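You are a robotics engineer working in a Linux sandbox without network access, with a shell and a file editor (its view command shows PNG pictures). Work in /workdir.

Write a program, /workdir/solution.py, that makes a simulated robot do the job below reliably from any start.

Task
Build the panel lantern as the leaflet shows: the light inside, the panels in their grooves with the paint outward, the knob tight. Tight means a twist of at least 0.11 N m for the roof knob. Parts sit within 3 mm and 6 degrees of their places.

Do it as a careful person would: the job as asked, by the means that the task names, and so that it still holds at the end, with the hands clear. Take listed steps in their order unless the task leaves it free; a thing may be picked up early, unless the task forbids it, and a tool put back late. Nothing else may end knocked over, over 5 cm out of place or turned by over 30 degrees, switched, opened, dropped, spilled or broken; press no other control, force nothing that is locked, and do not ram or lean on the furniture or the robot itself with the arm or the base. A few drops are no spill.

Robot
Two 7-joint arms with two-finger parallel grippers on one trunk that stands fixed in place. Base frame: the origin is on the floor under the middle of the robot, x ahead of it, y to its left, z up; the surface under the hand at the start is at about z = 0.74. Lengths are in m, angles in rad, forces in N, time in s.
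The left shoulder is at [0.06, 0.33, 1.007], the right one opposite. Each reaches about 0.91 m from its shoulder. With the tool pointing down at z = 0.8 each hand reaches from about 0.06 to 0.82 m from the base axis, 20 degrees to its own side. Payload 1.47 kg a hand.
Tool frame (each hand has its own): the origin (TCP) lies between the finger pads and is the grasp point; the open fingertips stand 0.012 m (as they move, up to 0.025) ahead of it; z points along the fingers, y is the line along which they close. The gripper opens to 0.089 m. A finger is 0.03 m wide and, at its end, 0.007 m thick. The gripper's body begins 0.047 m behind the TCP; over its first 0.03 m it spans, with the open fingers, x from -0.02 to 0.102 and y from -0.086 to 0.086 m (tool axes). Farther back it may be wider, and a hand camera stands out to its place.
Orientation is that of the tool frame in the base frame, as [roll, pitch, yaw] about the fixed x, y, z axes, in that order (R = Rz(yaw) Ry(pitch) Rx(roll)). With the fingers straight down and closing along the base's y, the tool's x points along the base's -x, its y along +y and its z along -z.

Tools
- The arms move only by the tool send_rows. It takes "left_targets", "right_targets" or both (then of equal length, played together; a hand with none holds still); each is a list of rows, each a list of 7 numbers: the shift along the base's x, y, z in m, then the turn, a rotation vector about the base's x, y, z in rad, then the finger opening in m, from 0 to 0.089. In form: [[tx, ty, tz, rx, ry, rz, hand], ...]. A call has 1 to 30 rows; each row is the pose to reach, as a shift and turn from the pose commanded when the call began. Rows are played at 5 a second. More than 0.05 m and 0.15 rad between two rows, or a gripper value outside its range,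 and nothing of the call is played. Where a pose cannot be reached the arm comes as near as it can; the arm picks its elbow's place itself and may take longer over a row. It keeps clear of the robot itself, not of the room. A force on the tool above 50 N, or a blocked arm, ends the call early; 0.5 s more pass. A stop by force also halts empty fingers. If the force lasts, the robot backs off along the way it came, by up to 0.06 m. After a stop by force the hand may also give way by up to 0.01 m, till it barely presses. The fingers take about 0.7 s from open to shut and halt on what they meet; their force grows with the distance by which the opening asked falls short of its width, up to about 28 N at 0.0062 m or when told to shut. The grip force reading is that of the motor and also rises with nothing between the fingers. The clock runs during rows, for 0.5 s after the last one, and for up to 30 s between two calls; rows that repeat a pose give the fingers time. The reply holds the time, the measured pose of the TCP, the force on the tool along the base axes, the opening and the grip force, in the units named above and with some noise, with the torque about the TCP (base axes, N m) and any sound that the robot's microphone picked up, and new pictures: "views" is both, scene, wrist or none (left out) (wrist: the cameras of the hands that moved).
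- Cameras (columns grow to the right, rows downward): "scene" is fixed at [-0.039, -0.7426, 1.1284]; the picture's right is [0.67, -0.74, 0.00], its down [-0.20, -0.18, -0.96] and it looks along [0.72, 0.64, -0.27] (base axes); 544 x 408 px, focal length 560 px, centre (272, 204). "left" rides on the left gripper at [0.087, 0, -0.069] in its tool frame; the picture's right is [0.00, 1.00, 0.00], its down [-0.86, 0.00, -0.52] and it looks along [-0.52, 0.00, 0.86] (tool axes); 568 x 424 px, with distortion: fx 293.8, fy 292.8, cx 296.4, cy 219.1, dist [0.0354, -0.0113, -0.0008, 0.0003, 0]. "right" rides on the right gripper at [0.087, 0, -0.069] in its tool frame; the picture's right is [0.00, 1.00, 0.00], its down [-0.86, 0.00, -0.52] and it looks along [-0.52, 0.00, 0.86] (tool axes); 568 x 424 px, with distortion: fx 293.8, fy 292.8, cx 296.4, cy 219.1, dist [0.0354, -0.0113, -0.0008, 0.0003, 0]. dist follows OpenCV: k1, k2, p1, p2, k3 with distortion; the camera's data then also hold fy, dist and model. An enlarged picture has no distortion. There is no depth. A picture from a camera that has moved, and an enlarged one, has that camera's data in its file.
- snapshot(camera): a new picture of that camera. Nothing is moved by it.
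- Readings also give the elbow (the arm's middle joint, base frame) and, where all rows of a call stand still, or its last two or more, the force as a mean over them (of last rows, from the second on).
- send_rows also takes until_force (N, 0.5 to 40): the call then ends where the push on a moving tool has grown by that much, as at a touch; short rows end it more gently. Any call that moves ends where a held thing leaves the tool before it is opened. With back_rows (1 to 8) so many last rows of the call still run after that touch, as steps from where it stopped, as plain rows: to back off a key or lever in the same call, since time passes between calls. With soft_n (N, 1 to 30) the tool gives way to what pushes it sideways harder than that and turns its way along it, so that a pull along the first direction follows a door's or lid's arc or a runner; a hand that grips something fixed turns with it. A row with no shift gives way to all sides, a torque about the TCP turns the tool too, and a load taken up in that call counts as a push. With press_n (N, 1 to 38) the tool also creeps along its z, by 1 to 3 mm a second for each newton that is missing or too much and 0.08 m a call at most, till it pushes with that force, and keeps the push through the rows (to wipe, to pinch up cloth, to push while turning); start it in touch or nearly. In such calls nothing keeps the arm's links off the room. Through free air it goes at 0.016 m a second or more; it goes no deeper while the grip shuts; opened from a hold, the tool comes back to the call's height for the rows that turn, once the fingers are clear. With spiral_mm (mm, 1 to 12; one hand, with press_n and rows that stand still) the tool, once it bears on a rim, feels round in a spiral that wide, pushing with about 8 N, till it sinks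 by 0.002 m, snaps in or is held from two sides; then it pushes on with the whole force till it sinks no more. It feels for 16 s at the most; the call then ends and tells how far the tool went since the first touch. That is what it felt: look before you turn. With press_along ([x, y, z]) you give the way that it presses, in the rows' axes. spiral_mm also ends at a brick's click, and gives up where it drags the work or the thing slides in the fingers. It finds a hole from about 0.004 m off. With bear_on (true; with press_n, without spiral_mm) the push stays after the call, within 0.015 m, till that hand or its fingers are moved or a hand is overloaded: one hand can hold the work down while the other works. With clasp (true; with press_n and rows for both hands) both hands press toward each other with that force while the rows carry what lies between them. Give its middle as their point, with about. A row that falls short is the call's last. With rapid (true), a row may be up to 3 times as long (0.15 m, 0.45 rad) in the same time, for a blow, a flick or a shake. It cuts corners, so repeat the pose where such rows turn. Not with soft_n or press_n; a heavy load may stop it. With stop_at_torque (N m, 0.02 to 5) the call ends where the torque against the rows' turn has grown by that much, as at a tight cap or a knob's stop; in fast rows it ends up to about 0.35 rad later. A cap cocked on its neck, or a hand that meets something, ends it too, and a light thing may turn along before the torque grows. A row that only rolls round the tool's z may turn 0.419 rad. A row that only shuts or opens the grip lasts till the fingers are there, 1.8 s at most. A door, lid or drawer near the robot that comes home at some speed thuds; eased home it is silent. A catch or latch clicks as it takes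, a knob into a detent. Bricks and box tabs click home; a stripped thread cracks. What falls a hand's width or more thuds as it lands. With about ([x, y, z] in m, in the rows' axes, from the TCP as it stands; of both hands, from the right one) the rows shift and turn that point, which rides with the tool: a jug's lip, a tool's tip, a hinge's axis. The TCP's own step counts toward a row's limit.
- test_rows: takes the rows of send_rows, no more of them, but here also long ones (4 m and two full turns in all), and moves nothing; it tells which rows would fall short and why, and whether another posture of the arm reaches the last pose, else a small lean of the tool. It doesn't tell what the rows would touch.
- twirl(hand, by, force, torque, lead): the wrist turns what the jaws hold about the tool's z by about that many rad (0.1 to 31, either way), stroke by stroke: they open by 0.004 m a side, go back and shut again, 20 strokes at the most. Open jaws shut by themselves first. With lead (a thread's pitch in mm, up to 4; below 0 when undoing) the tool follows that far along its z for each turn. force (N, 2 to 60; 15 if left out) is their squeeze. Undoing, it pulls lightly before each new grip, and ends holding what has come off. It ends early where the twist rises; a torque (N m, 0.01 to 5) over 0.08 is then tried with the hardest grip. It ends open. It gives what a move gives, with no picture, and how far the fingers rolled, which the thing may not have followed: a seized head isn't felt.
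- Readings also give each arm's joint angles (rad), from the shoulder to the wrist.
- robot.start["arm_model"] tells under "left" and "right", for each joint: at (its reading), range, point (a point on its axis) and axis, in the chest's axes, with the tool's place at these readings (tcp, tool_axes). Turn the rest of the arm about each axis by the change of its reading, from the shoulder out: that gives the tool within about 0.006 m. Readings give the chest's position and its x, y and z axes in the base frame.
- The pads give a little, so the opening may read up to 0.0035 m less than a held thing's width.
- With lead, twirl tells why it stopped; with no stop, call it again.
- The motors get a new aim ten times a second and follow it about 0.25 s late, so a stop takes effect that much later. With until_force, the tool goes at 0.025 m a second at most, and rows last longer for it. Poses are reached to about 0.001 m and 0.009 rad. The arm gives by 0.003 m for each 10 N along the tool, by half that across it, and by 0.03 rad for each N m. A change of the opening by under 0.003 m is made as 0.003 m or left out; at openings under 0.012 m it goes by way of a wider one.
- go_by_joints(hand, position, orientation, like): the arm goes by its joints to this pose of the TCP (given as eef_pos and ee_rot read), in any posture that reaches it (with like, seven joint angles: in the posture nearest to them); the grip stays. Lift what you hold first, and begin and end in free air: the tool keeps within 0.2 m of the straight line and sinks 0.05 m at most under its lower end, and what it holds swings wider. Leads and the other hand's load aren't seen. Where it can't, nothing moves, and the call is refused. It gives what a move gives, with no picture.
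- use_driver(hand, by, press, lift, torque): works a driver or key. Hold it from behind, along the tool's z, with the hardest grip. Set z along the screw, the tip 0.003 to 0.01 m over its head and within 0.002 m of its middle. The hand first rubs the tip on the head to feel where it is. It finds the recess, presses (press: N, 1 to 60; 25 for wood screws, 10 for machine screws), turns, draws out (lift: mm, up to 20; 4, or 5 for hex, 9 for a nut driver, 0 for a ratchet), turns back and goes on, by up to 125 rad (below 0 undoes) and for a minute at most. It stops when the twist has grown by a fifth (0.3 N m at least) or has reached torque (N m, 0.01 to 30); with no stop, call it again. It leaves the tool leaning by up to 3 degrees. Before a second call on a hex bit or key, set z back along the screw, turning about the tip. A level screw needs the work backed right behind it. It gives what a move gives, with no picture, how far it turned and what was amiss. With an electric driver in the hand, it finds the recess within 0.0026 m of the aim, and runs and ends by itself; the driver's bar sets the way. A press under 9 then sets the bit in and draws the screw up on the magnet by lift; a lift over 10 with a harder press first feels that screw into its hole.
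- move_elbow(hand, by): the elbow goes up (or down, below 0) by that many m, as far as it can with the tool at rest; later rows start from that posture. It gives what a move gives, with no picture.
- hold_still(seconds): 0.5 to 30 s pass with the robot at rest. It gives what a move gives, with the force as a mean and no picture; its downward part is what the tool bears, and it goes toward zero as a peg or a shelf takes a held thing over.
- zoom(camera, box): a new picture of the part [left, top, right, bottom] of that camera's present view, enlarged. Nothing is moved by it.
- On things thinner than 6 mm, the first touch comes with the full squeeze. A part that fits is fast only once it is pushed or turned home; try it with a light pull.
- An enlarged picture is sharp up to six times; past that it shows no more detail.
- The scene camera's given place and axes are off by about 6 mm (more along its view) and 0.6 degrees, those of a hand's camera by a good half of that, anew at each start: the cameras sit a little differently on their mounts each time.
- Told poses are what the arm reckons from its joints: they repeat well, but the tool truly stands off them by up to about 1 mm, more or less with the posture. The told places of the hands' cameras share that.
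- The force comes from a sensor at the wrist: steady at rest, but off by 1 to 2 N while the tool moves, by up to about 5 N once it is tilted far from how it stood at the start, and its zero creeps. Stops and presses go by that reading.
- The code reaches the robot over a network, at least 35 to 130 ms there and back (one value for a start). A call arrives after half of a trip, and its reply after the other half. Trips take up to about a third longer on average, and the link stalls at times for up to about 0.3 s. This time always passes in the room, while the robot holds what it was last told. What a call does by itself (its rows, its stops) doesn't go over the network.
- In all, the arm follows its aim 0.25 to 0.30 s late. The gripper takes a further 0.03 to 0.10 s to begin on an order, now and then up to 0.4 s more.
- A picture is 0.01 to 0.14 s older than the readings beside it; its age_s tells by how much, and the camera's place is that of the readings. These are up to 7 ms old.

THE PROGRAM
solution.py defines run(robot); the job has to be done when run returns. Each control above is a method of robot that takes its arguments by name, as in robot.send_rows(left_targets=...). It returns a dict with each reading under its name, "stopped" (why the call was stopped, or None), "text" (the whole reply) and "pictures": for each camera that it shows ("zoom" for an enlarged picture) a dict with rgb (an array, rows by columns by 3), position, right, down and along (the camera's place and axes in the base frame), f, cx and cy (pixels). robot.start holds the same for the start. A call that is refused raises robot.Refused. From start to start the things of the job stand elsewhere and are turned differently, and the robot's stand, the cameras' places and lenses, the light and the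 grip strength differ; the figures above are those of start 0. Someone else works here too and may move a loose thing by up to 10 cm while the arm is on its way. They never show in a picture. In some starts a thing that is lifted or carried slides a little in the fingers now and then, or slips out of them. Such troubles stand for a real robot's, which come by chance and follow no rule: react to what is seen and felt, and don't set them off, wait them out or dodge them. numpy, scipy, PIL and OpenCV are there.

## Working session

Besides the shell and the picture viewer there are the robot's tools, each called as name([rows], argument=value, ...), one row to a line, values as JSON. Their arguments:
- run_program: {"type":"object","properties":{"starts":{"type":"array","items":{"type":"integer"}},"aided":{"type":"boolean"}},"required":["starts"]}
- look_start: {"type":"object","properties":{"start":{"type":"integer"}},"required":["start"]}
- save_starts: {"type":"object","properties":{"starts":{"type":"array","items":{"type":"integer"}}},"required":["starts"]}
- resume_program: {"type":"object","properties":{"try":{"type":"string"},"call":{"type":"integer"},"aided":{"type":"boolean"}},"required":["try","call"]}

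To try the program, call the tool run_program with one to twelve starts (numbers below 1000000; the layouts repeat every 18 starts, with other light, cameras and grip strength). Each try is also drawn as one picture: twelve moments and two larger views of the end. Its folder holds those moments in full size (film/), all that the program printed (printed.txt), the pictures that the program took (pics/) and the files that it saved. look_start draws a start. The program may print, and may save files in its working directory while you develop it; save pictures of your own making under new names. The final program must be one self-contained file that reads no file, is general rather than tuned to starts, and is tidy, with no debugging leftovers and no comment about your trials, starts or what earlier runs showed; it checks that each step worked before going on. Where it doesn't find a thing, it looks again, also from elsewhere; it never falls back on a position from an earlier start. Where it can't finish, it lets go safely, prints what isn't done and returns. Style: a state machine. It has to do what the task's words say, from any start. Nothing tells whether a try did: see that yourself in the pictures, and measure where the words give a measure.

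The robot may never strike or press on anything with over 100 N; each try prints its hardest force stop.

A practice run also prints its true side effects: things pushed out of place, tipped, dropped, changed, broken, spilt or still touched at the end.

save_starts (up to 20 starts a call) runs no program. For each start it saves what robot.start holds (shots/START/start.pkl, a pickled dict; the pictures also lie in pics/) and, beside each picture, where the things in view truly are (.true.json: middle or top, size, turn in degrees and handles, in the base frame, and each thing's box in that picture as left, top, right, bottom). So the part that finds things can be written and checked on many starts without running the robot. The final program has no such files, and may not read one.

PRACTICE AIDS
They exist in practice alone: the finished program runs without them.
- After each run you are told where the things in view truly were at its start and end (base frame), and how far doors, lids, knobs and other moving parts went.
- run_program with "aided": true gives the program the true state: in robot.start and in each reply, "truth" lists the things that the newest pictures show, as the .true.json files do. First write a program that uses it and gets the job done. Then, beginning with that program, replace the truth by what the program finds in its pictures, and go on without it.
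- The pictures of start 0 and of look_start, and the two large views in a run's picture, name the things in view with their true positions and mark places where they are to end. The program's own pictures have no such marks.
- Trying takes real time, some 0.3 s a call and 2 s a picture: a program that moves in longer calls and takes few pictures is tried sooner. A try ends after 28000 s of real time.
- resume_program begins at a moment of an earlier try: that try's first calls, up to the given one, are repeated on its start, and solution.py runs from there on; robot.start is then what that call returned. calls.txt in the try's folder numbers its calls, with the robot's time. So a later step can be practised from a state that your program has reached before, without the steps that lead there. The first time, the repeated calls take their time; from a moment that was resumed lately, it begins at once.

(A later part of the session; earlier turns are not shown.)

```bash
cd /workdir && ls && wc -l src/*.py && cat build.py && cat src/10_geometry.py src/20_shapes.py
```

```text
build.py
dev
lg.py
mont.py
pics
runs
shots
solution.py
src
start0
tr.py
  182 src/10_geometry.py
  241 src/20_shapes.py
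  262 src/30_vision.py
   96 src/35_stereo.py
  201 src/40_arm.py
  131 src/50_bench.py
  202 src/60_plan.py
  558 src/70_job.py
 1873 total
"""build.py final | dev [RUN CALL [STATE]] [+extra.py]"""
import sys,glob,pickle,base64
src=''.join(open(f).read() for f in sorted(glob.glob('/workdir/src/*.py')))
args=[a for a in sys.argv[1:] if a[0]!='+']
if args[0]=='dev':
    src+=open('/workdir/dev/debug.py').read()
    if len(args)>1:
        S=[s for s in pickle.load(open(f'/workdir/runs/{args[1]}/states.pkl','rb')) if pickle.loads(s)['call']==int(args[2]) and (len(args)<4 or pickle.loads(s)['state']==args[3])]
        print([pickle.loads(s)['state'] for s in S])
        src=src.replace('RESUME=None','RESUME=%r'%base64.b64encode(S[0]).decode())
    for a in sys.argv[1:]:
        if a[0]=='+': src+='\n'+open(a[1:]).read()
compile(src,'s','exec'); open('/workdir/solution.py','w').write(src)
"""Builds the panel lantern: base, light, four posts, four panels, roof, knob.

Things are found by fitting their outlines to the pictures of the hands' cameras.
A state machine takes one part after the other through pick, align, insert and check.
Lengths are in m and angles in rad, unless a name or a comment says otherwise.
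"""
import collections
import copy
import enum
import functools
import heapq
import itertools

import cv2
import numpy as np
from scipy.ndimage import gaussian_filter1d
from scipy.sparse.csgraph import connected_components
from scipy.spatial import KDTree
from scipy.spatial.transform import Rotation

MM = 0.001
DEG = np.pi / 180
QUARTER = np.pi / 2
TABLE_Z = 0.74
UP = np.array([0.0, 0.0, 1.0])
CORNERS = ((1, 1), (-1, 1), (-1, -1), (1, -1))


class Trouble(Exception):
    """A step did not work."""


# ---------------------------------------------------------------- poses

def pose(place=(0, 0, 0), turn=(0, 0, 0)):
    """A 4 x 4 pose from a place and a rotation vector."""
    m = np.eye(4)
    m[:3, :3] = cv2.Rodrigues(np.array(turn, float))[0]
    m[:3, 3] = place
    return m


def upright(x, y, z, yaw=0.0):
    return pose((x, y, z), (0, 0, yaw))


def inverse(m):
    out = np.eye(4)
    out[:3, :3] = m[:3, :3].T
    out[:3, 3] = -m[:3, :3].T @ m[:3, 3]
    return out


def carry(m, points):
    """Points given in the frame m, in the frame that m is given in."""
    return np.asarray(points) @ m[:3, :3].T + m[:3, 3]


def shifted(m, by):
    out = m.copy()
    out[:3, 3] += by
    return out


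def turn_between(a, b):
    return Rotation.from_matrix(b[:3, :3] @ a[:3, :3].T).as_rotvec()


def yaw_of(m):
    return np.arctan2(m[1, 0], m[0, 0])


def lean_of(m):
    return np.arccos(np.clip(m[2, 2], -1, 1))


def wrap(angle, period=2 * np.pi):
    return (angle + period / 2) % period - period / 2


def freedom(x, y, z, roll, pitch, yaw):
    """How far a thing may be from a guess along and about three axes, from mm and degrees."""
    return np.array([x * MM, y * MM, z * MM, roll * DEG, pitch * DEG, yaw * DEG])


def length(v):
    return float(np.linalg.norm(v))


FINGERS_DOWN = np.diag([1.0, -1.0, -1.0])


def tool_pose(place, heading, tilt=0.0, roll=0.0):
    """Fingers down, the camera toward `heading`; `tilt` swings the fingers to the camera's side."""
    m = pose(place)
    m[:3, :3] = Rotation.from_euler('ZXY', [heading, roll, -tilt]).as_matrix() @ FINGERS_DOWN
    return m


def is_level(m):
    """Whether the fingers point so little downward that the wrist has to bend up."""
    return m[2, 2] > -0.45


def way_back(m):
    """The steepest way up along which the fingers slide off what lies between them."""
    way = UP - m[2, 1] * m[:3, 1]
    return way / length(way)


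def tool_angles(m):
    heading, roll, pitch = Rotation.from_matrix(m[:3, :3] @ FINGERS_DOWN).as_euler('ZXY')
    return np.array([heading, -pitch, roll])


# ---------------------------------------------------------------- solids

def boxes(*spans):
    """Boxes as [low corner, high corner], from spans (x0, x1, y0, y1, z0, z1) in mm."""
    return np.sort(np.array(spans, float).reshape(-1, 3, 2), axis=2).transpose(0, 2, 1) * MM


def round_boxes(radius, z0, z1):
    """Spans of three boxes that together come close to an upright cylinder."""
    return [(-a * radius, a * radius, -b * radius, b * radius, z0, z1)
            for a, b in ((0.97, 0.35), (0.73, 0.73), (0.35, 0.97))]


def skin(solids, step=8 * MM):
    """Points all over the faces of some boxes."""
    out = []
    for low, high in solids:
        axes = [np.linspace(a, b, int(np.ceil((b - a) / step)) + 1) for a, b in zip(low, high)]
        grid = np.stack(np.meshgrid(*axes), -1).reshape(-1, 3)
        out.append(grid[(np.isclose(grid, low) | np.isclose(grid, high)).any(1)])
    return np.concatenate(out)


def distance_to(points, frame, solids):
    """How far each point is from the nearest of the boxes; below 0 inside."""
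    local = carry(inverse(frame), points)[:, None]
    beyond = np.maximum(solids[:, 0] - local, local - solids[:, 1])
    return (np.linalg.norm(np.maximum(beyond, 0), axis=2) + np.minimum(beyond.max(2), 0)).min(1)


def hidden_by(points, eye, frame, solids, grow):
    """Which points the boxes, grown on all sides, hide from the eye."""
    back = inverse(frame)
    start = carry(back, eye)
    way = carry(back, points) - start
    way = np.where(np.abs(way) < 1e-9, 1e-9, way)[:, None]
    a, b = (solids[:, 0] - grow - start) / way, (solids[:, 1] + grow - start) / way
    enter, leave = np.minimum(a, b).max(2), np.maximum(a, b).min(2)
    return ((enter < leave) & (enter < 1) & (leave > 0)).any(1)


def tip_ahead(gap):
    """How far the fingertips stand ahead of the TCP."""
    return 0.0247 - 0.0127 * (max(gap, 0) / 0.089) ** 2.6


def finger_boxes(gap):
    g, tip = gap / 2 / MM, tip_ahead(gap) / MM
    spans = []
    for s in (1, -1):
        spans += [(-15, 15, s * g, s * (g + 7), tip - 52, tip),
                  (-10, 10, s * g, s * (g + 15), tip - 50, tip - 12),
                  (-14, 14, s * g, s * (g + 22), tip - 60, tip - 42),
                  (-9, 9, s * g, s * (g + 38), tip - 72, tip - 52),
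                  (-9, 9, s * g, s * (55 + 0.72 * g), tip - 100, tip - 61)]
    return boxes(*spans)


HAND_BOXES = boxes((-30, 30, -52, 52, -160, -47), (-56, -30, -20, 20, -118, -72),
                   (66, 104, -22, 22, -102, -58), (30, 80, -8, 8, -125, -82), (-45, 45, -45, 45, -290, -160))
HAND_SKIN = skin(HAND_BOXES, 12 * MM)


@functools.cache
def hand_skin(gap):
    return np.concatenate([skin(finger_boxes(gap)), HAND_SKIN])


# ---------------------------------------------------------------- shapes (in mm, the origin under the middle)
# An edge sample is [point, direction, normal of one face, normal of the other face].

def straight_edge(a, b, one, other, step=5.0, trim=1.0):
    a, b = np.array(a, float), np.array(b, float)
    along = (b - a) / length(b - a)
    room = length(b - a) - 2 * trim
    count = max(1, round(room / step))
    return [(a + along * (trim + room * (k + 0.5) / count), along, one, other) for k in range(count)]


def rim(corners, z, facing=1, **spacing):
    """The edges round a level face; its corners go counter-clockwise (clockwise for a hole)."""
    out = []
    for (ax, ay), (bx, by) in zip(corners, corners[1:] + corners[:1]):
        outward = np.array([by - ay, ax - bx, 0]) / np.hypot(bx - ax, by - ay)
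        out += straight_edge((ax, ay, z), (bx, by, z), facing * UP, outward, **spacing)
    return out


def rectangle(half_x, half_y, x=0, y=0):
    return [(x + a * half_x, y + b * half_y) for a, b in CORNERS]


def ring(radius, z, facing=1, count=32, x=0, y=0):
    """A round edge; the radius of a hole is below 0."""
    out = []
    for angle in np.arange(count) * 2 * np.pi / count:
        outward = np.array([np.cos(angle), np.sin(angle), 0])
        out.append(((x, y, z) + radius * outward, np.cross(UP, outward), facing * UP, outward))
    return out


def risers(half_x, half_y, height, **spacing):
    return [sample for a, b in CORNERS for sample in straight_edge(
        (a * half_x, b * half_y, 0), (a * half_x, b * half_y, height), (a, 0, 0), (0, b, 0), **spacing)]


def heart(y):
    """The edges of a panel's cut-out on the face at y."""
    half = [(0, 30.5), (14, 43.5)] + [(7 + 10 * np.cos(a), 50.5 + 10 * np.sin(a)) for a in np.arange(-25, 136, 20) * DEG]
    return [sample for s in (1, -1) for (ax, az), (bx, bz) in zip(half, half[1:]) for sample in straight_edge(
        (s * ax, y, az), (s * bx, y, bz), (0, np.sign(y), 0), np.array([s * (az - bz), 0, bx - ax]) / np.hypot(bx - ax, bz - az))]


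def slab(half_x, half_y, height):
    corners = rectangle(half_x, half_y)
    return rim(corners, height, step=7, trim=4) + rim(corners, 0, -1, step=10, trim=4)


def dots(colour, outline, z):
    """Colour probes on an outline's corners and between them."""
    corners = np.array(outline, float)
    between = [a + (b - a) * t for a, b in zip(corners, np.roll(corners, -1, 0))
               for t in np.linspace(0, 1, max(1, round(length(b - a) / 20)), endpoint=False)]
    return [(colour, x, y, z) for x, y in between]


def circle(radius, count=10):
    return [(radius * np.cos(a), radius * np.sin(a)) for a in np.arange(count) * 2 * np.pi / count]


class Shape:
    def __init__(self, name, spans, edges=(), probes=(), period=0.0, drums=(), rounded=False):
        self.name = name
        self.period = period            # the turn that leaves it alike; 0 for a round thing
        self.rounded = rounded          # its edges show only where they are its outline
        self.solids = boxes(*spans)
        self.skin = skin(self.solids)
        self.height = self.solids[:, 1, 2].max()
        self.middle = self.height / 2 * UP
        self.radius = np.hypot(*self.skin[:, :2].T).max()
        self.edges = np.array(edges, float).reshape(-1, 4, 3) * np.array([MM, 1, 1, 1])[:, None]
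        self.drums = np.array(drums, float).reshape(-1, 3) * MM     # radius, from z, to z
        self.probes = [(colour, np.array(point) * MM) for colour, *point in probes]

    def joined(self, others):
        """This shape and others, given with their poses in its frame and square to it, as one."""
        whole = copy.copy(self) if others else self
        for shape, m in others:
            whole.solids = np.concatenate([whole.solids, np.sort(carry(m, shape.solids), axis=1)])
            if shape.period:
                edges = shape.edges @ m[:3, :3].T
                edges[:, 0] += m[:3, 3]
                whole.edges = np.concatenate([whole.edges, edges])
        return whole


SOCKETS = [(43 * a, 43 * b) for a, b in CORNERS]
GROOVED = [(9.9, 9.9), (2.6, 9.9), (2.6, 5), (-2.6, 5), (-2.6, 9.9), (-9.9, 9.9), (-9.9, -9.9), (9.9, -9.9),
           (9.9, -2.6), (5, -2.6), (5, 2.6), (9.9, 2.6)]
GROOVE_LIPS = [sample for s in (1, -1) for sample in
               straight_edge((10, 2.5 * s, 14), (10, 2.5 * s, 104), (1, 0, 0), (1, 0, 0), step=12)
               + straight_edge((2.5 * s, 10, 14), (2.5 * s, 10, 104), (0, 1, 0), (0, 1, 0), step=12)]

BASE = Shape(
    'base', [(-64, 64, -64, 64, 0, 22)],
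    slab(64, 64, 22) + ring(-19.8, 22, count=20)
    + [sample for x, y in SOCKETS for sample in rim(rectangle(10.5, 10.5, x, y)[::-1], 22, step=4)],
    dots('brown', rectangle(59, 59), 22) + dots('brown', circle(28), 22) + dots('table', rectangle(72, 72), 11),
    QUARTER)
ROOF = Shape(
    'roof', [(-64, 64, -64, 64, 0, 8)] + round_boxes(18, 8, 28) + [(-4, 4, -4, 4, 28, 40)],
    slab(64, 64, 8) + [sample for x, y in SOCKETS for sample in ring(-4.8, 8, count=12, x=x, y=y)]
    + ring(17.6, 27.4, count=16) + ring(3.3, 40, count=10),
    dots('brown', rectangle(59, 59), 8) + dots('brown', circle(28), 8) + dots('table', rectangle(71, 71), 4),
    QUARTER, [(18, 12, 25), (4, 30, 38)])
POST_BLOCK = Shape(
    'post block', [(-52, 52, -52, 52, 0, 24)], slab(52, 52, 24),
    dots('wood', rectangle(47, 47), 24) + dots('wood', circle(20), 24) + dots('table', rectangle(60, 60), 12), QUARTER)
PANEL_BLOCK = Shape(
    'panel block', [(-50, 50, -90, 90, 0, 22)], slab(50, 90, 22),
    dots('wood', rectangle(45, 85), 22) + dots('table', rectangle(58, 98), 11), np.pi)
POST = Shape(           # the grooves face +x and +y
    'post', [(-10, 10, -10, 10, 0, 104), (-4, 4, -4, 4, 104, 116)],
    rim(GROOVED, 104, step=1.6, trim=0.7) + rim(rectangle(10, 10), 0, -1, step=1.5)
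    + risers(10, 10, 104, step=6) + GROOVE_LIPS,
    [('wood', x, y, z) for x, y in rectangle(7, 7) for z in (30, 65, 104)], 2 * np.pi, [(4, 106, 112)])
PANEL = Shape(          # the paint faces -y
    'panel', [(-37.5, 37.5, -2, 2, 0, 88)],
    rim(rectangle(37.5, 2), 88, step=2.5, trim=0.7) + rim(rectangle(37.5, 2), 0, -1, step=2.5, trim=0.7)
    + risers(37.5, 2, 88, step=4) + heart(2) + heart(-2),
    dots('wood', [(-35, 0), (35, 0)], 88), 2 * np.pi)
LIGHT = Shape(
    'light', round_boxes(19, 0, 20) + [(-4.5, 4.5, -4.5, 4.5, 20, 37)],
    ring(18.5, 19.7, count=48) + ring(18.45, 0.55, -1, count=48),
    dots('white', circle(14), 20) + [('flame', 0, 0, 26)] * 4 + dots('table', circle(28), 9),
    drums=[(19, 2, 18), (4.4, 26, 28.5)], rounded=True)
KNOB = Shape(
    'knob', round_boxes(9, 0, 15) + round_boxes(13.8, 15, 27),
    ring(13.7, 25.5) + ring(13.7, 15, -1) + ring(9, 0, -1, count=16) + ring(-4.3, 0, -1, count=12),
    dots('gold', circle(9), 26) + dots('table', circle(22), 18),
    drums=[(13.7, 16, 25), (9, 1, 13)])
LEAFLET = Shape(        # it leans back toward +x
    'leaflet', [(0.45 * z, 200, -212, 212, z, z + 27) for z in range(0, 270, 27)],
    probes=[probe for y in range(-204, 205, 24) for probe in (('white', 3, y, 6), ('table', -9, y, 0))]
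    + [probe for s in (1, -1) for z in (5, 12, 19, 26) for probe in
       (('white', 0.47 * z, 205 * s, z), ('table', 0.47 * z, 218 * s, z))], period=2 * np.pi)

POST_HOLES = [upright(30 * MM * a, 30 * MM * b, 8 * MM) for a, b in CORNERS]
PANEL_SLOTS = [upright(0, y * MM, 8 * MM) for y in (-67.5, -22.5, 22.5, 67.5)]
LIGHT_SEAT = upright(0, 0, 16 * MM)
POST_SEATS = [upright(x * MM, y * MM, 8 * MM, np.pi + k * QUARTER) for k, (x, y) in enumerate(SOCKETS)]
PANEL_SEATS = [upright(0, 0, 0, k * QUARTER) @ upright(0, 43 * MM, 22 * MM, np.pi) for k in range(4)]
ROOF_SEAT = upright(0, 0, 112 * MM)
KNOB_SEAT = upright(0, 0, 28 * MM)

# How far a part travels inside what takes it.
ENTRY = {LIGHT: 6 * MM, POST: 14 * MM, PANEL: 90 * MM, ROOF: 12 * MM, KNOB: 12 * MM}

# `pads` is a pose in the part's frame between the pads, its y the way they close; `slack` counts along its axes.
Grasp = collections.namedtuple('Grasp', 'tool pads width opening overlap slack cost')


def tool_at(pads, width, tilt, depth, aside=0.0):
    """The tool's pose in the part's frame with the fingertips `depth` beyond the middle of the pads."""
    return pads @ tool_pose((0, 0, 0), 0, tilt) @ pose((aside, 0, depth - tip_ahead(width)))


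def grasps(width, opening, top, depth, headings, tilts, slack):
    """Ways to take an upright part, the fingertips twice `depth` below its `top`; the first tilt is the best."""
    return [Grasp(tool_at(pads, width * MM, tilt * DEG, depth * MM), pads, width * MM, opening * MM, 2 * depth * MM,
                  slack, 0.25 * rank)
            for pads in holds(top - depth, headings) for rank, tilt in enumerate(tilts)]


def holds(height, headings, x=0):
    return [upright(x * MM, 0, height * MM, heading * DEG) for heading in headings]


ROUND, SQUARE = range(0, 360, 30), range(0, 360, 90)
FOR_BUILDING = {LIGHT: grasps(38, 62, 20, 6, ROUND, [0], freedom(2, 1.5, 2, 0.3, 0.5, 0)),
                POST: grasps(20, 40, 104, 16, SQUARE, [20, 10, 30, 0], freedom(3, 1.5, 1, 0.5, 3, 0.6)),
                PANEL: grasps(4, 22, 88, 14, [0, 180], [0], freedom(2, 1.5, 0.3, 0.5, 0.7, 0.5)),
                ROOF: grasps(36, 60, 28, 8.5, SQUARE, [0], freedom(2, 1.5, 1, 1, 2, 3)),
                KNOB: grasps(27.5, 52, 26, 8, ROUND, [0], freedom(2, 1.5, 2, 0.3, 0.5, 0))}

# Where a part can be held however it lies: poses of the pads, width, opening, and half the length that is there to hold.
FOR_MOVING = {LIGHT: [(holds(10, ROUND), 38, 56, 10)],
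              POST: [(holds(84, SQUARE) + holds(52, SQUARE) + holds(20, SQUARE), 20, 34, 18)],
              PANEL: [(holds(70, [90, 270]) + holds(44, [90, 270]), 75, 86, 17),
                      ([m for x, z in ((0, 74), (24, 74), (-24, 74), (24, 44), (-24, 44), (24, 14), (-24, 14), (0, 14))
                        for m in holds(z, [0, 180], x)], 4, 18, 12)],
              ROOF: [(holds(19, ROUND), 36, 56, 8),
                     ([upright(0, 0, 0, heading * DEG) @ pose((50 * MM, 0, 4 * MM), (roll, 0, 0))
                       for heading in SQUARE for roll in (QUARTER, -QUARTER)], 8, 24, 12)],
              KNOB: [(holds(20.5, ROUND), 27.5, 46, 5.5)]}
# The lean from which a part still comes to stand when it is let go on the table.
RIGHTS_ITSELF = {LIGHT: 42 * DEG, POST: DEG, PANEL: -1, ROOF: 56 * DEG, KNOB: 6 * DEG}


class Thing:
    """A thing that lies on the table or rides with a carrier: a block, the base or a hand."""

    def __init__(self, shape, place, carrier=None):
        self.shape, self.carrier, self.local = shape, carrier, place
        self.seat = None            # on its carrier, once it is built in

    @property
    def pose(self):
        return self.carrier.pose @ self.local if self.carrier else self.local

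    @pose.setter
    def pose(self, m):
        self.local = inverse(self.carrier.pose) @ m if self.carrier else m

    @property
    def stands(self):
        """Whether it stands upright on the table."""
        return self.carrier is None and lean_of(self.local) < 3 * DEG and abs(self.local[2, 3] - TABLE_Z) < 3 * MM

    @property
    def expected(self):
        """The pose that fits start from, so that their small errors do not add up."""
        if self.seat is not None:
            return self.carrier.pose @ self.seat
        return upright(*self.place[:2], TABLE_Z, yaw_of(self.pose)) if self.stands else self.pose

    @property
    def place(self):
        return self.pose[:3, 3]

    @property
    def middle(self):
        return carry(self.pose, self.shape.middle)

    @property
    def points(self):
        return carry(self.pose, self.shape.skin)

    def rides_on(self, thing):
        return self.carrier is thing or isinstance(self.carrier, Thing) and self.carrier.rides_on(thing)

    def ride_with(self, carrier):
        m = self.pose
        self.carrier, self.seat = carrier, None
        self.pose = m

    def build_in(self, host, seat):
        self.carrier, self.local, self.seat = host, seat, seat
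```

```bash
cd /workdir && cat src/30_vision.py
```

```text
# ---------------------------------------------------------------- pictures

def camera_pose(picture):
    m = pose(picture['position'])
    m[:3, :3] = Rotation.from_matrix(np.array([picture[k] for k in ('right', 'down', 'along')]).T).as_matrix()
    return m


def ramp(value, zero, one):
    return np.clip((value - zero) / (one - zero), 0, 1)


def log_colours(rgb):
    """Per pixel: redness, blueness and brightness, as logarithms."""
    r, g, b = np.moveaxis(np.log(cv2.GaussianBlur(rgb, (0, 0), 0.8) + 3), 2, 0)
    return np.dstack([r - g, b - g, g])


Crossings = collections.namedtuple('Crossings', 'pixels across pixel_size offsets width slope peaks')


class Shot:
    """A picture of a hand's camera, free of distortion."""

    def __init__(self, picture, arm):
        self.arm, self.tool, self.gap = arm, arm.pose, arm.gap
        self.told = camera_pose(picture)
        self.focal = picture['f']
        self.centre = np.array([picture['cx'], picture['cy']]) - 0.5
        rgb = picture['rgb']
        if 'dist' in picture:
            lens, pinhole = (np.array([[self.focal, 0, self.centre[0]], [0, fy, self.centre[1]], [0, 0, 1]])
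                             for fy in (picture['fy'], self.focal))
            rgb = cv2.undistort(rgb, lens, np.array(picture['dist']), None, pinhole)
        self.rgb = rgb.astype(np.float32)
        self.size = np.array(rgb.shape[1::-1])

    @property
    def eye(self):
        return self.told @ self.arm.mount

    def project(self, points):
        local = carry(inverse(self.eye), points)
        return local[..., :2] / np.maximum(local[..., 2:], 1e-4) * self.focal + self.centre

    def inside(self, pixels, margin=2):
        return ((pixels > margin) & (pixels < self.size - 1 - margin)).all(-1)

    def sees(self, points, things, grow=1.2 * MM):
        """Which points lie in the picture, with neither the fingers nor the things before them."""
        eye = self.eye[:3, 3]
        seen = self.inside(self.project(points), 8) & ~hidden_by(points, eye, self.tool, finger_boxes(self.gap), MM)
        for thing in things:
            seen &= ~hidden_by(points, eye, thing.pose, thing.shape.solids, grow)
        return seen

    @staticmethod
    def sample(image, pixels, how=cv2.INTER_LINEAR):
        return cv2.remap(image, pixels.astype(np.float32), None, how, borderMode=cv2.BORDER_REPLICATE)

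    def table_colour(self):
        """The commonest colour where the table is."""
        pixels = self.project(grid(np.arange(0.5, 0.76, 0.005), np.arange(-0.45, 0.28, 0.005), TABLE_Z))
        colours = self.sample(log_colours(self.rgb), pixels)[self.inside(pixels)]
        return np.median(colours[colours[:, 0] <= np.median(colours[:, 0])], axis=0)

    def colours(self):
        """How well each pixel agrees with each named colour, from 0 to 1."""
        red, blue, bright = np.moveaxis(log_colours(self.rgb) - self.arm.table_colour.astype(np.float32), 2, 0)
        warm, rosy = ramp(red, 0.1, 0.18), red + blue
        return {'table': ramp(red, 0.16, 0.1) * ramp(red, -0.16, -0.1) * ramp(bright, -1.7, -1.3),
                'wood': warm * ramp(rosy, 0.24, 0.17) * ramp(rosy, -0.3, -0.15) * ramp(bright, -1.5, -1.1),
                'brown': ramp(red, 0.18, 0.28) * ramp(rosy, 0.15, 0.22) * ramp(bright, -0.1, -0.35),
                'white': ramp(red, 0.05, 0.1) * ramp(red, 0.26, 0.2) * ramp(rosy, 0.1, 0.17) * ramp(bright, -0.9, -0.6),
                'gold': warm * ramp(rosy, -0.15, -0.4),
                'flame': ramp(red, 0.18, 0.26) * ramp(rosy, 0.15, 0.05)}

    def crossings(self, points, directions, reach):
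        """Lines across the edges at the points: where they lie and how steeply the colour changes along them."""
        pixels = self.project(points)
        along = self.project(points + directions * 1e-4) - pixels
        along /= np.maximum(np.linalg.norm(along, axis=1, keepdims=True), 1e-9)
        across = along[:, ::-1] * (1, -1)
        pixel_size = carry(inverse(self.eye), points)[:, 2] / self.focal
        width = np.clip(reach / pixel_size, 2, 60)[:, None]
        offsets = np.arange(-np.ceil(width.max()) - 4, np.ceil(width.max()) + 4.1, 0.5)
        line = pixels[:, None] + offsets[:, None] * across[:, None]
        profile = sum(self.sample(self.rgb, line + k * along[:, None], cv2.INTER_CUBIC) for k in range(-2, 3)) / 5
        slope = 2 * np.linalg.norm(gaussian_filter1d(profile, 2, axis=1, order=1), axis=2)
        peaks = (slope >= np.roll(slope, 1, 1)) & (slope > np.roll(slope, -1, 1)) & (slope > 2) & (np.abs(offsets) <= width)
        return Crossings(pixels, across, pixel_size, offsets, width, slope, peaks)

    def planes(self, pixels, across):
        """Normals, in the camera's frame, of the planes through the eye and lines in the picture."""
        return np.column_stack([across, -(across * (pixels - self.centre) / self.focal).sum(1)])

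    def edge_planes(self, points, directions, reach):
        """Finds edges near the points: the planes through them and the eye, which were found, and the pixels' size."""
        pixels, across, pixel_size, offsets, width, slope, peaks = self.crossings(points, directions, reach)
        merit = peaks * np.sqrt(slope) * np.exp(-0.7 * (offsets / width) ** 2)
        best, rows = np.clip(merit.argmax(1), 1, len(offsets) - 2), np.arange(len(points))
        before, at, after = (slope[rows, best + k] for k in (-1, 0, 1))
        shift = offsets[best] + 0.25 * np.clip((before - after) / np.minimum(before - 2 * at + after, -1e-6), -1, 1)
        normals = self.planes(pixels + shift[:, None] * across, across)
        return normals / np.linalg.norm(normals, axis=1, keepdims=True), merit.max(1) > 0, pixel_size


def grid(xs, ys, z):
    x, y = np.meshgrid(xs, ys, indexing='ij')
    return np.dstack([x, y, np.full_like(x, z)])


def visible_edges(shot, shape, m, things):
    """Points and directions, in the shape's frame, of the edges that the shot shows."""
    eye = carry(inverse(m), shot.eye[:3, 3])
    sight = eye - shape.edges[:, 0]
    sight /= np.linalg.norm(sight, axis=1, keepdims=True)
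    facing = (shape.edges[:, 2:] * sight[:, None]).sum(2)
    grazed = (facing.min(1) > 0) & (shape.rounded | (facing.min(1) < 0.07))
    end_on = np.abs((shape.edges[:, 1] * sight).sum(1)) > 0.995
    edges = list(shape.edges[(facing.max(1) > 0.07) & ~grazed & ~end_on, :2])
    for radius, low, high in shape.drums:
        if np.hypot(*eye[:2]) > 2 * radius:
            for side in (1, -1):
                angle = np.arctan2(eye[1], eye[0]) + side * np.arccos(radius / np.hypot(*eye[:2]))
                edges += [((radius * np.cos(angle), radius * np.sin(angle), z), UP) for z in np.linspace(low, high, 5)]
    points, directions = np.array(edges).reshape(-1, 2, 3).transpose(1, 0, 2)
    seen = shot.sees(carry(m, points), things) & ~hidden_by(points, eye, np.eye(4), shape.solids, -1.2 * MM)
    return points[seen], directions[seen]


Fit = collections.namedtuple('Fit', 'pose share count')
ON_TABLE = freedom(10, 10, 1, 0, 0, 10)


def scan(shots, shape, guess, slack, things, reach, about):
    """Of very many steps within reach, the one that lays most of the shape's edges on edges of the pictures."""
    tables, lever = [], np.zeros(6)
    for shot in shots:
        points, directions = visible_edges(shot, shape, guess, things)
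        if len(points):
            lines = shot.crossings(carry(guess, points), directions @ guess[:3, :3].T, 1.5 * reach)
            own = shot.planes(lines.pixels, lines.across) @ (inverse(shot.eye) @ guess @ about)[:3, :3]
            slopes = np.hstack([own, np.cross(carry(inverse(about), points), own)])
            blur = max(2.0, 0.8 * MM / np.median(lines.pixel_size))
            merit = 2.5 * blur * gaussian_filter1d(lines.peaks * np.sqrt(np.minimum(lines.slope / 10, 1)), blur, axis=1)
            tables.append((2 * slopes / lines.pixel_size[:, None], np.minimum(merit, 1)))
            lever = np.maximum(lever, np.abs(slopes).max(0))
    dice, best = np.random.default_rng(0), np.zeros((1, 6))
    spread = np.minimum(1, 0.6 * reach / np.maximum(lever * slack, 1e-9)) * (slack > 0)
    for narrow in (1, 0.4, 0.15) if tables else ():
        trials = np.vstack([best, dice.choice(best, 1000) + dice.normal(size=(1000, 6)) * spread * narrow])
        hits = [merit[np.arange(len(merit)), np.clip(np.rint(trials * slack @ slopes.T + merit.shape[1] // 2),
                                                     0, merit.shape[1] - 1).astype(int)] for slopes, merit in tables]
        best = trials[np.argsort(0.008 * (trials ** 2).sum(1) - np.hstack(hits).mean(1))[:12]]
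    return best[0]


def fit(shots, shape, guess, slack=ON_TABLE, things=(), reach=3 * MM, about=np.eye(4), mount_slack=None):
    """Moves a shape until its edges lie on those of the pictures; with mount_slack the camera's mount too.

    The slack counts along and round the axes of `about`, a pose in the shape's frame.
    The result tells which share of how many edge samples lie on an edge.
    """
    slack = np.concatenate([slack, np.zeros(6) if mount_slack is None else mount_slack])
    if not shape.period and lean_of(guess) < 0.1:
        slack[5] = 0
        slack[2] *= slack[3] > 0
    arm, mount = shots[0].arm, shots[0].arm.mount
    change, m = np.zeros(12), guess
    if mount_slack is None:
        change[:6] = scan(shots, shape, guess, slack[:6], things, reach, about)
        m, reach = guess @ about @ pose(*(change * slack)[:6].reshape(2, 3)) @ inverse(about), 1.2 * MM
    reaches = [reach] + list(np.geomspace(reach, 0.7 * MM, 2 + int(np.log2(max(reach / MM, 1)) * 1.5))) + [0.7 * MM]
    for reach in reaches:
        found, count = [], 0
        for shot in shots:
            points, directions = visible_edges(shot, shape, m, things)
            count += len(points)
            if len(points):
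                planes, ok, pixel = shot.edge_planes(carry(m, points), directions @ m[:3, :3].T, reach)
                found.append((shot, carry(inverse(about), points[ok]), planes[ok], pixel[ok]))
        if sum(len(points) for _, points, _, _ in found) < 6:
            return Fit(guess, 0.0, count)
        pixel = np.concatenate([f[3] for f in found])
        scale = np.maximum(0.3 * reach, 0.4 * pixel)
        for _ in range(5):
            misses, slopes = [], []
            for shot, points, planes, _ in found:
                to_camera = inverse(shot.eye) @ m @ about
                seen, own = carry(to_camera, points), planes @ to_camera[:3, :3]
                misses.append((planes * seen).sum(1))
                slopes.append(np.hstack([own, np.cross(points, own), -planes, -np.cross(seen, planes)]))
            misses, slopes = np.concatenate(misses), np.concatenate(slopes) * slack
            weights = 1 / (4 * scale ** 2 + 4 * misses ** 2)
            change -= np.linalg.solve(slopes.T * weights @ slopes + np.eye(12), slopes.T * weights @ misses + change)
            step = change * slack
            m = guess @ about @ pose(step[:3], step[3:6]) @ inverse(about)
            if mount_slack is not None:
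                arm.mount = mount @ pose(step[6:9], step[9:])
    close = np.abs(misses) < np.maximum((0.35 if shape.period else 0.6) * MM, 0.9 * pixel)
    return Fit(m, float(close.sum() / count), count)


def best_fit(shots, shape, guesses, *limits):
    """Fits from one guess after the other till one is good; a later one has to be clearly better."""
    best = None
    for guess in guesses:
        result = fit(shots, shape, guess, *limits)
        if best is None or result.share * min(1, result.count / max(best.count, 1)) > best.share + 0.08:
            best = result
        if best.share > (0.9 if shape is PANEL else 0.8):
            break
    return best


def grooves_ahead(shot, m):
    """A post's pose, turned by quarters until its grooves are those that the shot shows from above."""
    steps = []
    for k in range(4):
        walls = grid(np.arange(6, 9.1, 0.5), [-3.5, -1.5, 1.5, 3.5], 104) * MM
        colours = np.log(shot.sample(shot.rgb, shot.project(carry(m @ upright(0, 0, 0, k * QUARTER), walls))) + 5)
        steps.append(np.abs(colours[:, ::2] - colours[:, 1::2]).mean())
    k = max(range(4), key=lambda k: min(steps[k], steps[(k + 1) % 4]))
    if min(steps[k], steps[(k + 1) % 4]) < 1.6 * max(steps[k - 1], steps[k - 2]):
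        raise Trouble('the grooves of a post are not seen')
    return m @ upright(0, 0, 0, k * QUARTER)


def search(shots, shape, low, high, yaws=None, most=4, more_probes=(), z=TABLE_Z, step=3 * MM):
    """Upright poses between two corners where the colours suit the shape, the best first, with their scores."""
    if yaws is None:
        yaws = np.arange(0, shape.period, 4 * DEG) if shape.period else [0.0]
    probes = shape.probes + list(more_probes)
    pad = int(max(np.hypot(*point[:2]) for _, point in probes) / step) + 2
    xs, ys = (a + step * np.arange(-pad, round((b - a) / step) + 1 + pad) for a, b in zip(low, high))
    maps = {}
    for colour, level in {(colour, point[2]) for colour, point in probes}:
        total = weight = 0
        for shot in shots:
            pixels = shot.project(grid(xs, ys, z + level))
            seen = shot.inside(pixels)
            total, weight = total + shot.sample(shot.colours[colour], pixels) * seen, weight + seen
        maps[colour, level] = ((total + 0.003) / (weight + 0.01)).astype(np.float32)
    scores = np.zeros((len(yaws), len(xs) - 2 * pad, len(ys) - 2 * pad), np.float32)
    for score, yaw in zip(scores, yaws):
        sums, counts, turn = [0, 0], [0, 0], upright(0, 0, 0, yaw)
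        for colour, point in probes:
            i, j = pad + np.round(carry(turn, point)[:2] / step).astype(int)
            around = colour == 'table'
            sums[around] = sums[around] + maps[colour, point[2]][i:i + score.shape[0], j:j + score.shape[1]]
            counts[around] += 1
        score[:] = sums[0] / counts[0] * (0.4 + 0.6 * sums[1] / counts[1] if counts[1] else 1)
    scores = gaussian_filter1d(gaussian_filter1d(scores, 0.7, axis=1), 0.7, axis=2)
    out, apart = [], int(0.5 * shape.radius / step) + 1
    for _ in range(most):
        k, i, j = np.unravel_index(scores.argmax(), scores.shape)
        out.append((upright(xs[i + pad], ys[j + pad], z, yaws[k]), float(scores[k, i, j])))
        scores[:, max(i - apart, 0):i + apart + 1, max(j - apart, 0):j + apart + 1] = 0
    return out
```

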